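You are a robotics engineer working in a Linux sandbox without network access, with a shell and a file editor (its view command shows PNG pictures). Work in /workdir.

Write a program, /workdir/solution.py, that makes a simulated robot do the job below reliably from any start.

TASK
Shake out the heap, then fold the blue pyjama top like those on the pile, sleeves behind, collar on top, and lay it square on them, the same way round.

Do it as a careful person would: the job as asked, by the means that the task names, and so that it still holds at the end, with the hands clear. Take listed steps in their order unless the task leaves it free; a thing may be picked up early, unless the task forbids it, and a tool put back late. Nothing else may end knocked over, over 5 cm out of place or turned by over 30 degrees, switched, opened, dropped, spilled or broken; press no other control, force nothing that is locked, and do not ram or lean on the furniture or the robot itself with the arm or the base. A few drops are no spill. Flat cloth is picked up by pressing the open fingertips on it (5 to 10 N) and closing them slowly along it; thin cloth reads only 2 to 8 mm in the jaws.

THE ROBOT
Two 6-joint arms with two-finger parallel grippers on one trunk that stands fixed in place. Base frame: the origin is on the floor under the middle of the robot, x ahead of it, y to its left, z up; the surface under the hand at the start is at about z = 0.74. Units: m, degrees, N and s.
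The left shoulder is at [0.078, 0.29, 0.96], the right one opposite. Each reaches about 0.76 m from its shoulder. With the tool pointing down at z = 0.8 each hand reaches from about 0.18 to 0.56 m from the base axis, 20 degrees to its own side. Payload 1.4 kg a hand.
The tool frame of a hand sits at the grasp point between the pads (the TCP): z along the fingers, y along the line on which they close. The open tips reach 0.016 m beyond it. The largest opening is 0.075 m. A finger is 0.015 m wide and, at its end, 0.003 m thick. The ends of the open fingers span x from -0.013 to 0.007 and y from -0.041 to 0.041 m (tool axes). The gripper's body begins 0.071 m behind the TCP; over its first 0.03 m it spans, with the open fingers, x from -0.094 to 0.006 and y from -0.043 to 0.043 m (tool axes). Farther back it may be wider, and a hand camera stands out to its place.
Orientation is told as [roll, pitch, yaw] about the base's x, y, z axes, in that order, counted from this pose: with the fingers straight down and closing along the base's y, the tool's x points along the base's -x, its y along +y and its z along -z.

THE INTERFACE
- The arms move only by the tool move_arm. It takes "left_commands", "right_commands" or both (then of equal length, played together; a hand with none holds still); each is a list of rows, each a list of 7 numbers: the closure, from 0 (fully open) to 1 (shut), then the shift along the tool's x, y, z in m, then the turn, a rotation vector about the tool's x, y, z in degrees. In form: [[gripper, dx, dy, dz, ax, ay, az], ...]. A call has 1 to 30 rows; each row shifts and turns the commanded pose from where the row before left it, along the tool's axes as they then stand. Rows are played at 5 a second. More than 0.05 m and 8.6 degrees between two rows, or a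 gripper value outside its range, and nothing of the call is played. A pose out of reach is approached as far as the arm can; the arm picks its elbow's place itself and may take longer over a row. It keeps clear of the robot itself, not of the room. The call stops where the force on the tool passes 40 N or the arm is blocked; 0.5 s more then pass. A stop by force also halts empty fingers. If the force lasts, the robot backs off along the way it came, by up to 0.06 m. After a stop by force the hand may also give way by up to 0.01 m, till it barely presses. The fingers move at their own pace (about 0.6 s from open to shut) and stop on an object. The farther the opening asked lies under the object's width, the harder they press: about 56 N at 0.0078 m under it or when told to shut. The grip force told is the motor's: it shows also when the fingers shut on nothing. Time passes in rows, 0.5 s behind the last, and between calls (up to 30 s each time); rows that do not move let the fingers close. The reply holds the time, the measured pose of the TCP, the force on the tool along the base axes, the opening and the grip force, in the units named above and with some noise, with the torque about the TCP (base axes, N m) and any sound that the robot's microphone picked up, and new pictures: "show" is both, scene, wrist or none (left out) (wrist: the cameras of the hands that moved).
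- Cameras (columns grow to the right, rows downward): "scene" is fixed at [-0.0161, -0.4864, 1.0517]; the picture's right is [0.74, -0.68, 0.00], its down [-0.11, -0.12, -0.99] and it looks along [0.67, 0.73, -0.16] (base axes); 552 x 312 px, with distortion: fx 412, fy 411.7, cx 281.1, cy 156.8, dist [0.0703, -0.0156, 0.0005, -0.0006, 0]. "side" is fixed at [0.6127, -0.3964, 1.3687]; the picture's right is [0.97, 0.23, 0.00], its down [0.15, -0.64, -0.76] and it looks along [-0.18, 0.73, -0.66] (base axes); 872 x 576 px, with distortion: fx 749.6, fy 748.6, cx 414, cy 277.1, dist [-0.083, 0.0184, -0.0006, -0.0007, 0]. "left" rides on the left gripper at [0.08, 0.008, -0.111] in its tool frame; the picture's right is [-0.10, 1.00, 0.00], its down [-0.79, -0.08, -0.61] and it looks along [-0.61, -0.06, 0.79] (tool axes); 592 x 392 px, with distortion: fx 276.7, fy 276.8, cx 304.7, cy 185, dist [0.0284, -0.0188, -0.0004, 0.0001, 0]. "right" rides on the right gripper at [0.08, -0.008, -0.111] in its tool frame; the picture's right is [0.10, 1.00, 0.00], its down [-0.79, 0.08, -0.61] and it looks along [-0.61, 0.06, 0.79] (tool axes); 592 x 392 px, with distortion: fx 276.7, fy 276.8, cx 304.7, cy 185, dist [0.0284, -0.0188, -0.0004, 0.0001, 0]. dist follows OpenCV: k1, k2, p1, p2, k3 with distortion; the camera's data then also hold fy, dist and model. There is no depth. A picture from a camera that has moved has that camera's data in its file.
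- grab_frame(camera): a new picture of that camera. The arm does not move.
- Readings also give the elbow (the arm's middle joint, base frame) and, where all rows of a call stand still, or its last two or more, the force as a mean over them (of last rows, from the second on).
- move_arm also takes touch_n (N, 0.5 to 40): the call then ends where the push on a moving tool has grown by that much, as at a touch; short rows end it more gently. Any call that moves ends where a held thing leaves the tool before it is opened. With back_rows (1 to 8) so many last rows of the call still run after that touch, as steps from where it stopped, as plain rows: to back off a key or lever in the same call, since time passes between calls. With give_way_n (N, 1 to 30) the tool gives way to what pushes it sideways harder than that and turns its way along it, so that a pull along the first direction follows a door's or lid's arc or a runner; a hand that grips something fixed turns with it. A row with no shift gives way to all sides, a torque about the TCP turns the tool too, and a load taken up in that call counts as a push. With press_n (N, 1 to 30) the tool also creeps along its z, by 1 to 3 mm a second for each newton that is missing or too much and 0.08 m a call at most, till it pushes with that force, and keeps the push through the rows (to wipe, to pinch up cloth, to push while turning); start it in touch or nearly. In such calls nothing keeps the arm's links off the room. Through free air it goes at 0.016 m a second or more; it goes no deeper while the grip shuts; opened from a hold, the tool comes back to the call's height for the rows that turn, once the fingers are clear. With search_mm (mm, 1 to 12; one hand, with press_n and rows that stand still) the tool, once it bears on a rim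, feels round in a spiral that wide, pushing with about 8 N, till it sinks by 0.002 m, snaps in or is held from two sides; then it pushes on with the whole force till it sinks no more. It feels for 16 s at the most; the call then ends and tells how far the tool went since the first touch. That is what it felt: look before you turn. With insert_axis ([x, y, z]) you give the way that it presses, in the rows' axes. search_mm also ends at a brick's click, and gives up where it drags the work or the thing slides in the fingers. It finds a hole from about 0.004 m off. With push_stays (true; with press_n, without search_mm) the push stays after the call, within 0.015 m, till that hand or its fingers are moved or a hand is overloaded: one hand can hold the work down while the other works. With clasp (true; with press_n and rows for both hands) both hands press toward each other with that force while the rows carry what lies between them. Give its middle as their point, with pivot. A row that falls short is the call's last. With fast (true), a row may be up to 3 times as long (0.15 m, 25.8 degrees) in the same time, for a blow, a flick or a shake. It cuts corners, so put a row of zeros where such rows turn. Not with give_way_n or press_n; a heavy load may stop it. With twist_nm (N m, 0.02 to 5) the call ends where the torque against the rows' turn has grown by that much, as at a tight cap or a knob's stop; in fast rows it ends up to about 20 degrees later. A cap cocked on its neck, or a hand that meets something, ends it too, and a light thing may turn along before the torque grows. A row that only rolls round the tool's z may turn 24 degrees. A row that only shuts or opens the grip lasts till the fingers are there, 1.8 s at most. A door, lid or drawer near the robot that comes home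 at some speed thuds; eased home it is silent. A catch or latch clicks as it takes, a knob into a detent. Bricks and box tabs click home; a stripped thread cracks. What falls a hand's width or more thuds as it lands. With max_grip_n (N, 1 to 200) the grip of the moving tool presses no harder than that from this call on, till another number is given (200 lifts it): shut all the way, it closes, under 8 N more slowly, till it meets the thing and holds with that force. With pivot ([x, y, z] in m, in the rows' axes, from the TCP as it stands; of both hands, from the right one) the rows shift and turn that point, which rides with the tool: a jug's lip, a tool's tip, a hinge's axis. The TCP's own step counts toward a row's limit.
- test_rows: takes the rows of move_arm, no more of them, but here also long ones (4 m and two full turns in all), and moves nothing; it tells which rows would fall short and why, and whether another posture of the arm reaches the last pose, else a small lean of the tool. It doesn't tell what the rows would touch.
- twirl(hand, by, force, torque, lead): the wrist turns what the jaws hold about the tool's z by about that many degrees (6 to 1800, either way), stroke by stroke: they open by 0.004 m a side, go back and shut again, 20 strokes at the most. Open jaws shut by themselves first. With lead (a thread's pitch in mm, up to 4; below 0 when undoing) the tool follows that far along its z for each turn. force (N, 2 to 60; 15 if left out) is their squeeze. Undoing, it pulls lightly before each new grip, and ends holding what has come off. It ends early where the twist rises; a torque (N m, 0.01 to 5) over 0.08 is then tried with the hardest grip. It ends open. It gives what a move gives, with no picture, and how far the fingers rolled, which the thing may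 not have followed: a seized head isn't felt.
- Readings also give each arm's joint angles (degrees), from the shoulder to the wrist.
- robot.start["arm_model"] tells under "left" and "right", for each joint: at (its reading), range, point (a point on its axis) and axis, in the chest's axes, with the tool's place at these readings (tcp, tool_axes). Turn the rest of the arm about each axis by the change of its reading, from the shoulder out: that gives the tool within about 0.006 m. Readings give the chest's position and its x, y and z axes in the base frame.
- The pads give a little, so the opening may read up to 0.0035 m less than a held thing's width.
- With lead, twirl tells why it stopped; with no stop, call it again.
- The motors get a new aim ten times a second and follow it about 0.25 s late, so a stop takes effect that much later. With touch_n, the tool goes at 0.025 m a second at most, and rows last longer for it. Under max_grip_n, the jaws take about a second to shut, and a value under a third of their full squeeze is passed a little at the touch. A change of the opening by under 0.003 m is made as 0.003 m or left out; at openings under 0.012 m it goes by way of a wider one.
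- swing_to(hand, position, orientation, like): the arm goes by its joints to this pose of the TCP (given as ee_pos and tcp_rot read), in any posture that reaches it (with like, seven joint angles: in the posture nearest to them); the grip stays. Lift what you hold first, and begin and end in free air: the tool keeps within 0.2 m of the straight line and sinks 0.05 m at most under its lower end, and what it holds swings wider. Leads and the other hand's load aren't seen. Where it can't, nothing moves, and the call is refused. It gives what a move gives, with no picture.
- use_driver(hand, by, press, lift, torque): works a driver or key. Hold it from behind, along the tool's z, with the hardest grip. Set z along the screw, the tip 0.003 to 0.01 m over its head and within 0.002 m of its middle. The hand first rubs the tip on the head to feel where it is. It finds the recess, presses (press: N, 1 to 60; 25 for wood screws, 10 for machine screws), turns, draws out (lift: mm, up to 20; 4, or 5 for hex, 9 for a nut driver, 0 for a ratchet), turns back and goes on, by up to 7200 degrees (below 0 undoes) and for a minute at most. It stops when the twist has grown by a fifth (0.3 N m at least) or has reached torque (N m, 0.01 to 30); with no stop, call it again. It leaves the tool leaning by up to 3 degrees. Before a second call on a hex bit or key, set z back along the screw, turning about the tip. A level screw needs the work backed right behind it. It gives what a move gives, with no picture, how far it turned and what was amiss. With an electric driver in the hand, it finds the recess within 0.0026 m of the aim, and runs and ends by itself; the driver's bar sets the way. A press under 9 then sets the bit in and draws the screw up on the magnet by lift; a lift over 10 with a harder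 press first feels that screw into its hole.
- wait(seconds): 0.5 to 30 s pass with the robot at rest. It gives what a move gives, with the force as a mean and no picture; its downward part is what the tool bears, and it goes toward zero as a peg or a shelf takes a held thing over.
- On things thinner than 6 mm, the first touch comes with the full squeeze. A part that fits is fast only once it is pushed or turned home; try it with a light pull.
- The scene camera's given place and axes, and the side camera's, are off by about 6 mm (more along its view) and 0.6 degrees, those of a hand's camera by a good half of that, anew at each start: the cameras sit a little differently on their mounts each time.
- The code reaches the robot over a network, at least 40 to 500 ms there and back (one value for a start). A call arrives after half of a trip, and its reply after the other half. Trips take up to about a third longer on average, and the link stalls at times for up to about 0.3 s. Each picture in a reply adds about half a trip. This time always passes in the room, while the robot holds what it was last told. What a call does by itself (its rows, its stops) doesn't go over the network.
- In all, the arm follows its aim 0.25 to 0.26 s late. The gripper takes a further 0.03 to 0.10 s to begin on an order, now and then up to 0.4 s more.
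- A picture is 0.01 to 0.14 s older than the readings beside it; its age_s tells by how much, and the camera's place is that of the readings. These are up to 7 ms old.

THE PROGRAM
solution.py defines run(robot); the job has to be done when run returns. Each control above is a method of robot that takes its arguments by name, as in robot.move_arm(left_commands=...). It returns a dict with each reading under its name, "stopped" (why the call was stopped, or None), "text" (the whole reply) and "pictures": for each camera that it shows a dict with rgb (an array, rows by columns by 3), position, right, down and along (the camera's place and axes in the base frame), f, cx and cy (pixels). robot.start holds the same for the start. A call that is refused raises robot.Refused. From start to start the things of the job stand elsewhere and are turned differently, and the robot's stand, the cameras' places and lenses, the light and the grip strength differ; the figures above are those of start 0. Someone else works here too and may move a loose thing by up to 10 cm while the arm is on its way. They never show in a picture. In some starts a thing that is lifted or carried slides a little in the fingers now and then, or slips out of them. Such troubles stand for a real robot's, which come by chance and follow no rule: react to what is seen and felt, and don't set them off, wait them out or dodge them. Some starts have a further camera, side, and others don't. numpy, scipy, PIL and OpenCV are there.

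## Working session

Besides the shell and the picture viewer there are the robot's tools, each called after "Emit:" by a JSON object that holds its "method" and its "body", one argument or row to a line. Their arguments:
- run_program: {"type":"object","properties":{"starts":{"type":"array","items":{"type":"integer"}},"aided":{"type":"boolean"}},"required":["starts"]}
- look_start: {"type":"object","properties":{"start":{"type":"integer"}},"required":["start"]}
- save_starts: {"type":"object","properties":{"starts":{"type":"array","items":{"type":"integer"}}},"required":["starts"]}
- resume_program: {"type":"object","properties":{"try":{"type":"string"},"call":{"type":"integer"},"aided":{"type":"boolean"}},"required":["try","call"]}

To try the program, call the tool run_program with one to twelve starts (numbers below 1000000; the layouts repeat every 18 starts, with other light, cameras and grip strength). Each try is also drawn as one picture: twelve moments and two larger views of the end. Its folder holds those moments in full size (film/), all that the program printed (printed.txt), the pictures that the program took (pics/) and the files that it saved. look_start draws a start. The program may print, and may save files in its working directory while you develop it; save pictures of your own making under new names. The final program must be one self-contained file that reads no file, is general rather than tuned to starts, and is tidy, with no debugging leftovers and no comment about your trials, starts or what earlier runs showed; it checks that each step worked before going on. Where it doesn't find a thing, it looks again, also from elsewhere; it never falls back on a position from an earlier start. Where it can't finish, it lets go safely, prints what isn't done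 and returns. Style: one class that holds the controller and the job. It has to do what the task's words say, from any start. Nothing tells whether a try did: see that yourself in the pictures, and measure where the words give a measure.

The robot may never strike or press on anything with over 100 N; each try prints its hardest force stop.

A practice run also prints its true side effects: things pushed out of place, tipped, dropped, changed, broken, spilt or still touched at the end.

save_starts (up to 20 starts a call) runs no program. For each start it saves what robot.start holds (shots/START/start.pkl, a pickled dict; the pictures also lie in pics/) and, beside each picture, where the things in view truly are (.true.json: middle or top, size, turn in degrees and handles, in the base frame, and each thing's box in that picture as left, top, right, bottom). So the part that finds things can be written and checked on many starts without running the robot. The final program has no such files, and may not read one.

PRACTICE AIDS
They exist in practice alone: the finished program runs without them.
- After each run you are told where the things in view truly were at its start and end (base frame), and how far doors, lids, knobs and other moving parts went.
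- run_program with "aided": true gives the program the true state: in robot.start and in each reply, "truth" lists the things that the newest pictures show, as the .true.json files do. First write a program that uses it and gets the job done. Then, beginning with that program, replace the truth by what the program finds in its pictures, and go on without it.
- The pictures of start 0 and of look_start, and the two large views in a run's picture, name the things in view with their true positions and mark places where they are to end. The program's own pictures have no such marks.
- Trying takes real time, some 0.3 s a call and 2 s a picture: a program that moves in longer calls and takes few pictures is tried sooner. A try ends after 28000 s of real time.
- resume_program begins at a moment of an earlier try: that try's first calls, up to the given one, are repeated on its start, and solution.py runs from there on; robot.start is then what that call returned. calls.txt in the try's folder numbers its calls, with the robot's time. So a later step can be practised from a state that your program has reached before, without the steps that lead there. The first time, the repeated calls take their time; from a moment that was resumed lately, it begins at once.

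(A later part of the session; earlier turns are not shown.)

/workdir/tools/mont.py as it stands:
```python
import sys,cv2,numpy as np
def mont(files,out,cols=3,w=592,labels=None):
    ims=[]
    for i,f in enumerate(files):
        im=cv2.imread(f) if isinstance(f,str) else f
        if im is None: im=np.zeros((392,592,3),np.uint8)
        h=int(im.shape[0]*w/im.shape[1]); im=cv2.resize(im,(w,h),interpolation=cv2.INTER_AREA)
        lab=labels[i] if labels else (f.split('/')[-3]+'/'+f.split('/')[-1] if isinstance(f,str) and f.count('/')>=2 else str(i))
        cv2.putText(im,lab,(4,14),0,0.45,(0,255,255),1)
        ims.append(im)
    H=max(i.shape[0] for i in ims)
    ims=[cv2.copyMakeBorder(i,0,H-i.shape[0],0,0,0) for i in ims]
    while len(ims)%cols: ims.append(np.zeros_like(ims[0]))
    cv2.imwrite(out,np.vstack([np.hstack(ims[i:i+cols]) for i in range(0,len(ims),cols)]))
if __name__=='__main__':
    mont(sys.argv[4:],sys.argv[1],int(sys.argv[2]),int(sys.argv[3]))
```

Emit:
{"method": "run_program", "body": {
  "starts": [14,23,19,50000],
  "aided": true
}}

```text
start 14: the program ran to its end; ended at 119 s after 78 calls; force stops 0; side effects: none; picture: runs/007_start14/film.png
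truly, at the start (base frame, m): blue pyjama top middle [0.469, -0.07, 0.742], its own corners (two of the hem, then the upper outer ends) [[0.241, 0.101, 0.742], [0.234, -0.232, 0.742], [0.578, -0.325, 0.743], [0.589, 0.179, 0.743]], the middle of its top edge [0.672, -0.075, 0.742], 100% lying open; folded green pyjama top middle [0.458, -0.477, 0.771], turned -110.0 degrees; folded red pyjama top middle [0.457, -0.47, 0.75], turned -113.0 degrees
truly, at the end (base frame, m): blue pyjama top middle [0.371, 0.079, 0.761], its own corners (two of the hem, then the upper outer ends) [[0.347, 0.107, 0.742], [0.359, 0.111, 0.741], [0.439, 0.188, 0.741], [0.331, 0.158, 0.741]], the middle of its top edge [0.406, 0.149, 0.758], 24% lying open; folded green pyjama top middle [0.458, -0.477, 0.771], turned -110.0 degrees; folded red pyjama top middle [0.457, -0.47, 0.75], turned -113.0 degrees
t hand): the arm was blocked (arm near the other arm); the commanded pose is now the measured one []
   torque {'l': (-0.13, 8.4, [0.009, -0.002, 0.005], [-1.1, 41.3, -0.2]), 'r': (-0.19, 8.4, [-0.0, 0.0, 0.003], [-1.4, -4.8, -0.2])}
  WARN left margin 0.9@0 clear 0.024@0 of 6
  WARN gap 0.014@0 of 6
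[18] pinched |l [0.651 0.017 0.747] e[0. 0. 3.] [-1.1 42.3 -0.3] Fz10.5 w3.5 |r [0.267 0.033 0.745] e[0. 0. 3.] [-1.7 -4.2  1. ] Fz9.9 w4.5
[24] hung |l [0.493 0.277 1.104] e[ -7.  -5. -11.] [ 88.1  16.3 -28.1] Fz-1.3 w3.5 |r [ 0.496 -0.105  1.113] e[-4. -2. -2.] [ 87.5  22.  -27.2] Fz-4.1 w4.3
[32] laid |l [0.257 0.279 0.746] e[17. -3. -6.] [ 90.   10.5 -13.5] Fz7.0 w3.5 |r [ 0.246 -0.094  0.751] e[ 6.  8. -1.] [ 89.5   2.4 -10.1] Fz2.1 w4.3
  STOP stopped in row 10 (left hand): the arm was blocked; the commanded pose is now the measured one []
{'name': 'blue pyjama top', 'centre': [0.35, 0.109, 0.745], 'corners': [[0.47, -0.127, 0.748], [0.573, 0.215, 0.745], [0.239, 0.302, 0.754], [0.226, -0.116, 0.75]], 'top_z': 0.761, 'own_corners': [[0.292, -0.116, 0.742], [0.47, -0.127, 0.748], [0.573, 0.215, 0.745], [0.366, 0.214, 0.741]], 'lies_open': 0.76, 'neck': [0.325, 0.31, 0.742]}
   torque {'l': (-0.39, 12.7, [0.002, 0.0, -0.001], [90.8, -0.1, 0.0]), 'r': (0.15, 8.2, [-0.001, -0.0, 0.0], [90.6, -0.4, 0.1])}
[60] pinched |l [0.437 0.273 0.741] e[0. 0. 3.] [90.4 -0.8  0.9] Fz8.7 w3.5 |r [ 0.438 -0.097  0.743] e[0. 0. 3.] [90.5 -0.8 -0.2] Fz8.8 w4.0
[64] up |l [0.293 0.272 0.916] e[ 7. -1. -3.] [90.2 11.4 -0.3] Fz1.0 w3.5 |r [ 0.293 -0.095  0.914] e[ 5.  2. -5.] [91.8  0.  -0.8] Fz0.9 w4.0
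[69] laid |l [0.474 0.274 0.75 ] e[ 7.  1. -0.] [90.9 12.3 18.9] Fz1.5 w3.5 |r [ 0.471 -0.092  0.749] e[ 3.  5. -2.] [90.2  0.7 11.1] Fz0.9 w4.0
{'name': 'blue pyjama top', 'centre': [0.382, 0.109, 0.747], 'corners': [[0.268, -0.118, 0.747], [0.5, -0.111, 0.742], [0.485, 0.282, 0.758], [0.286, 0.296, 0.751]], 'top_z': 0.768, 'own_corners': [[0.323, -0.117, 0.742], [0.5, -0.111, 0.742], [0.369, 0.228, 0.747], [0.403, 0.21, 0.741]], 'lies_open': 0.6, 'neck': [0.381, 0.307, 0.742]}
  STOP stopped in row 3 (left hand): the arm was blocked; the commanded pose is now the measured one []
   torque {'r': (-0.24, 8.6, [-0.002, 0.001, 0.005], [0.7, 7.2, 0.3])}
[99] pinched |r [0.376 0.116 0.747] e[0. 0. 3.] [-0.4  8.   2.4] Fz8.8 w6.5
[105] hang |l [0.353 0.377 0.975] e[-1. -1.  1.] [26.4  1.3  0.2] Fz-1.5 w0.0 |r [0.371 0.092 0.989] e[ -3. -15. -11.] [-0.1 16.2 18.1] Fz1.5 w3.2
real 953

start 23: the program crashed; ended at 40 s after 24 calls; force stops 0; side effects: pyjama top is still touched; picture: runs/007_start23/film.png
truly, at the start (base frame, m): blue pyjama top middle [0.447, -0.032, 0.742], its own corners (two of the hem, then the upper outer ends) [[0.217, 0.136, 0.742], [0.214, -0.197, 0.742], [0.56, -0.286, 0.743], [0.564, 0.219, 0.743]], the middle of its top edge [0.65, -0.034, 0.742], 100% lying open; folded green pyjama top middle [0.446, -0.448, 0.771], turned -86.0 degrees; folded red pyjama top middle [0.446, -0.443, 0.75], turned -89.0 degrees
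truly, at the end (base frame, m): blue pyjama top middle [0.586, -0.089, 0.845], its own corners (two of the hem, then the upper outer ends) [[0.606, -0.123, 0.984], [0.61, -0.14, 0.837], [0.616, -0.254, 0.743], [0.526, -0.124, 0.741]], the middle of its top edge [0.637, -0.019, 0.742], 20% lying open
 (row 1: the arm is stretched; short by 0.02 m and 0.0 degrees)']
  WARN left margin 0.3@1 clear 0.022@0 of 2
  STOP None ["left hand out of reach, approached as far as the arm canrow 1 (row 1: the arm would meet the robot's body; short by 0.0 m and 0.0 degrees)"]
   torque {'l': (0.05, 1.8, [-0.004, 0.0, 0.0], [-0.8, 31.2, 0.2])}
  STOP None ["left hand out of reach, approached as far as the arm canrow 1 (row 1: the arm would meet the robot's body; short by 0.0 m and 0.0 degrees)"]
[31] pinched |l [0.61  0.061 0.742] e[0. 0. 0.] [-0.7 31.6  0.3] Fz1.1 w46.4
  WARN left margin -5.3@15 clear 0.007@5 of 22
  STOP None ['left hand out of reach, approached as far as the arm canrow 1 (row 1: the arm would meet the other arm; short by 0.01 m and 2.0 degrees)', 'right hand out of reach, approached as far as the arm canrow 1 (row 1: the arm would meet the other arm; short by 0.016 m and 4.0 degrees)']
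[33] hung |l [0.608 0.063 0.744] e[0. 0. 0.] [-0.5 30.3 -0.2] Fz0.0 w0.0 |r [0.235 0.061 0.744] e[0. 0. 0.] [ -0.8 -12.7   1. ] Fz9.4 w3.9
  WARN left margin -0.5@20 clear 0.005@10 of 35
  STOP None ['left hand out of reach, approached as far as the arm canrow 22 (row 22: joint 4 at its end (1 is at the shoulder); short by 0.015 m and 2.0 degrees)']
real 265
Traceback (most recent call last):
  File "solution.py", line 242, in run
    try: main(b)
         ~~~~^^^
  File "solution.py", line 277, in main
    b.follow(line_track([k,[xa,ym,1.11,90],[xa,ym,1.085,90],[x1+0.11,ym,0.845,90]],L),want={'left':(12,-20),'right':(0,-20)}); b.snap('half',('side',))
    ~~~~~~~~^^^^^^^^^^^^^^^^^^^^^^^^^^^^^^^^^^^^^^^^^^^^^^^^^^^^^^^^^^^^^^^^^^^^^^^^^^^^^^^^^^^^^^^^^^^^^^^^^^^^^^^^^^^^^^^^^
  File "solution.py", line 200, in follow
    return s.play(paths,**kw)
           ~~~~~~^^^^^^^^^^^^
  File "solution.py", line 161, in play
    s.note(s.robot.move_arm(**{h+'_commands':s.rows(h,v[i:i+30]) for h,v in paths.items()},**kw))
           ~~~~~~~~~~~~~~~~^^^^^^^^^^^^^^^^^^^^^^^^^^^^^^^^^^^^^^^^^^^^^^^^^^^^^^^^^^^^^^^^^^^^^
Refused: row 1 steps farther than a row can; nothing moved

start 19: the program ran to its end; ended at 125 s after 78 calls; force stops 0; side effects: none; picture: runs/007_start19/film.png
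truly, at the start (base frame, m): blue pyjama top middle [0.414, -0.014, 0.742], its own corners (two of the hem, then the upper outer ends) [[0.175, 0.141, 0.742], [0.191, -0.191, 0.742], [0.541, -0.26, 0.743], [0.516, 0.244, 0.742]], the middle of its top edge [0.617, -0.004, 0.742], 100% lying open; folded green pyjama top middle [0.366, -0.41, 0.771], turned -111.0 degrees; folded red pyjama top middle [0.364, -0.403, 0.75], turned -114.0 degrees
truly, at the end (base frame, m): blue pyjama top middle [0.367, 0.081, 0.761], its own corners (two of the hem, then the upper outer ends) [[0.308, 0.11, 0.741], [0.392, 0.125, 0.742], [0.399, 0.181, 0.741], [0.268, 0.181, 0.741]], the middle of its top edge [0.37, 0.152, 0.752], 26% lying open; folded green pyjama top middle [0.366, -0.41, 0.771], turned -111.0 degrees; folded red pyjama top middle [0.364, -0.403, 0.75], turned -114.0 degrees
C {'left': [-1.97, -1.75, 1.17], 'right': [-0.25, 1.88, 0.91]} wall 0.646
  WARN gap 0.012@8 of 9
   torque {'l': (-0.06, 9.5, [0.001, 0.0, 0.003], [2.8, 23.9, 0.0]), 'r': (0.01, 9.3, [-0.004, -0.001, 0.002], [2.5, -25.6, 0.2])}
[21] pinched |l [0.576 0.088 0.745] e[0. 0. 3.] [ 2.8 24.5 -0. ] Fz9.9 w4.6 |r [0.196 0.071 0.744] e[0. 0. 3.] [  2.1 -26.7   0.5] Fz10.5 w4.6
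[27] hung |l [0.499 0.272 1.109] e[-1. -8. -6.] [ 88.1  15.4 -28.6] Fz-1.7 w4.4 |r [ 0.504 -0.101  1.102] e[  4.  -1. -13.] [ 87.4  13.8 -30.9] Fz-4.1 w4.4
[37] laid |l [0.241 0.275 0.749] e[10. -5. -3.] [90.3 11.1 -3.9] Fz3.5 w4.4 |r [ 0.259 -0.091  0.748] e[28.  9. -4.] [89.6  1.4 -5.4] Fz12.2 w4.6
{'name': 'blue pyjama top', 'centre': [0.345, 0.109, 0.745], 'corners': [[0.243, -0.124, 0.753], [0.486, -0.118, 0.743], [0.559, 0.231, 0.747], [0.251, 0.319, 0.745]], 'top_z': 0.763, 'own_corners': [[0.306, -0.119, 0.742], [0.486, -0.118, 0.743], [0.559, 0.231, 0.747], [0.344, 0.216, 0.741]], 'lies_open': 0.78, 'neck': [0.305, 0.307, 0.742]}
   torque {'l': (-0.23, 9.5, [-0.0, -0.0, 0.002], [90.3, -0.2, 0.1]), 'r': (0.21, 8.7, [-0.001, -0.004, 0.005], [89.6, -1.2, 0.3])}
[63] pinched |l [0.426 0.273 0.743] e[0. 0. 3.] [90.2 -1.   0.9] Fz8.1 w4.8 |r [ 0.437 -0.097  0.746] e[0. 0. 3.] [90.  -0.7 -2. ] Fz9.3 w4.0
[68] up |l [0.281 0.271 0.918] e[ 6. -2. -3.] [91.8 11.4 -0.8] Fz1.5 w4.6 |r [ 0.284 -0.092  0.915] e[-4.  5. -7.] [93.   1.4 -0.8] Fz0.6 w4.0
[74] laid |l [0.464 0.275 0.753] e[ 8.  2. -1.] [92.5 12.5 18.5] Fz1.4 w4.6 |r [ 0.464 -0.09   0.753] e[-3.  6. -0.] [92.   1.4 11.4] Fz0.4 w4.0
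{'name': 'blue pyjama top', 'centre': [0.367, 0.116, 0.747], 'corners': [[0.27, -0.116, 0.749], [0.48, -0.107, 0.744], [0.47, 0.294, 0.762], [0.254, 0.29, 0.742]], 'top_z': 0.764, 'own_corners': [[0.314, -0.112, 0.742], [0.434, -0.104, 0.742], [0.362, 0.249, 0.745], [0.365, 0.211, 0.741]], 'lies_open': 0.61, 'neck': [0.366, 0.311, 0.742]}
   torque {'r': (-0.13, 8.7, [-0.0, 0.004, 0.005], [0.2, 7.8, 0.9])}
[102] pinched |r [0.366 0.112 0.748] e[0. 0. 3.] [0.2 7.9 1.2] Fz8.9 w5.5
[108] hang |l [0.303 0.423 0.981] e[3. 3. 1.] [0.8 3.9 4.5] Fz0.1 w0.0 |r [0.368 0.104 0.991] e[ 2. -3. -9.] [ 0.5 16.2 16.2] Fz-2.4 w5.3
real 1021

start 50000: the program crashed; ended at 23 s after 16 calls; force stops 0; side effects: pyjama top is still touched; picture: runs/007_start50000/film.png
truly, at the start (base frame, m): blue pyjama top middle [0.469, -0.07, 0.742], its own corners (two of the hem, then the upper outer ends) [[0.241, 0.101, 0.742], [0.234, -0.232, 0.742], [0.578, -0.325, 0.743], [0.589, 0.179, 0.743]], the middle of its top edge [0.672, -0.075, 0.742], 100% lying open; folded green pyjama top middle [0.458, -0.477, 0.771], turned -110.0 degrees; folded red pyjama top middle [0.457, -0.47, 0.75], turned -113.0 degrees
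truly, at the end (base frame, m): blue pyjama top middle [0.488, -0.044, 0.744], its own corners (two of the hem, then the upper outer ends) [[0.257, 0.066, 0.753], [0.26, -0.2, 0.742], [0.608, -0.278, 0.742], [0.607, 0.166, 0.741]], the middle of its top edge [0.688, -0.025, 0.742], 89% lying open
C {'left': [-0.02, -0.18, -3.26], 'right': [0.18, -0.18, 1.01]} wall 0.701
  WARN gap 0.007@7 of 11
  STOP stopped in row 11 (left hand): the arm was blocked (arm near the other arm); the commanded pose is now the measured one []
   torque {'l': (-0.02, 7.5, [0.007, -0.003, 0.006], [-1.7, 41.2, -0.2]), 'r': (-0.21, 10.4, [0.0, 0.003, 0.003], [-1.2, -4.0, 0.2])}
  WARN gap 0.011@0 of 6
[18] pinched |l [0.648 0.017 0.747] e[0. 0. 3.] [-1.6 42.1 -0.4] Fz10.3 w4.6 |r [0.266 0.033 0.745] e[0. 0. 3.] [-1.7 -3.8  0.9] Fz8.2 w3.8
  STOP stopped in row 1 (left hand): the arm was blocked (arm near the other arm); the commanded pose is now the measured one []
[20] hung |l [0.648 0.016 0.749] e[0. 0. 0.] [-1.6 42.4 -0.5] Fz4.9 w4.6 |r [0.267 0.034 0.746] e[0. 0. 0.] [-1.7 -3.7  1.1] Fz4.0 w3.8
  STOP None ['right hand out of reach, approached as far as the arm canrow 1 (row 1: the arm would meet the other arm; short by 0.016 m and 4.0 degrees)']
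real 160
Traceback (most recent call last):
  File "solution.py", line 242, in run
    try: main(b)
         ~~~~^^^
  File "solution.py", line 277, in main
    b.follow(line_track([k,[xa,ym,1.11,90],[xa,ym,1.085,90],[x1+0.11,ym,0.845,90]],L),want={'left':(12,-20),'right':(0,-20)}); b.snap('half',('side',))
    ~~~~~~~~^^^^^^^^^^^^^^^^^^^^^^^^^^^^^^^^^^^^^^^^^^^^^^^^^^^^^^^^^^^^^^^^^^^^^^^^^^^^^^^^^^^^^^^^^^^^^^^^^^^^^^^^^^^^^^^^^
  File "solution.py", line 200, in follow
    return s.play(paths,**kw)
           ~~~~~~^^^^^^^^^^^^
  File "solution.py", line 161, in play
    s.note(s.robot.move_arm(**{h+'_commands':s.rows(h,v[i:i+30]) for h,v in paths.items()},**kw))
           ~~~~~~~~~~~~~~~~^^^^^^^^^^^^^^^^^^^^^^^^^^^^^^^^^^^^^^^^^^^^^^^^^^^^^^^^^^^^^^^^^^^^^
Refused: row 1 steps farther than a row can; nothing moved
```

```bash
cd /workdir; cat > tools/vm.sh <<'E'
#!/bin/bash
# vm.sh run regex cols w
cd /workdir; python3 - "$@" <<'P'
import sys,re,glob,os; sys.path.insert(0,'tools')
from mont import mont
fs=[f for r in sys.argv[1].split(',') for f in sorted(glob.glob(f'runs/{r}/v_*')) if re.search(sys.argv[2],os.path.basename(f))]
mont(fs,sys.argv[5] if len(sys.argv)>5 else 'tmp/a.png',int(sys.argv[3]),int(sys.argv[4]),[f.split('start')[1].replace('/v_',' ')[:-4] for f in fs])
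P
E
chmod +x tools/vm.sh; tools/vm.sh 007_start14,007_start19 side 4 440;  tools/vm.sh 007_start14,007_start19 'hang_|hung_scene|mid_scene|down_scene|fold2_(l|r)|end_(l|r)' 5 360 tmp/b.png
```

```text
(no output)
```

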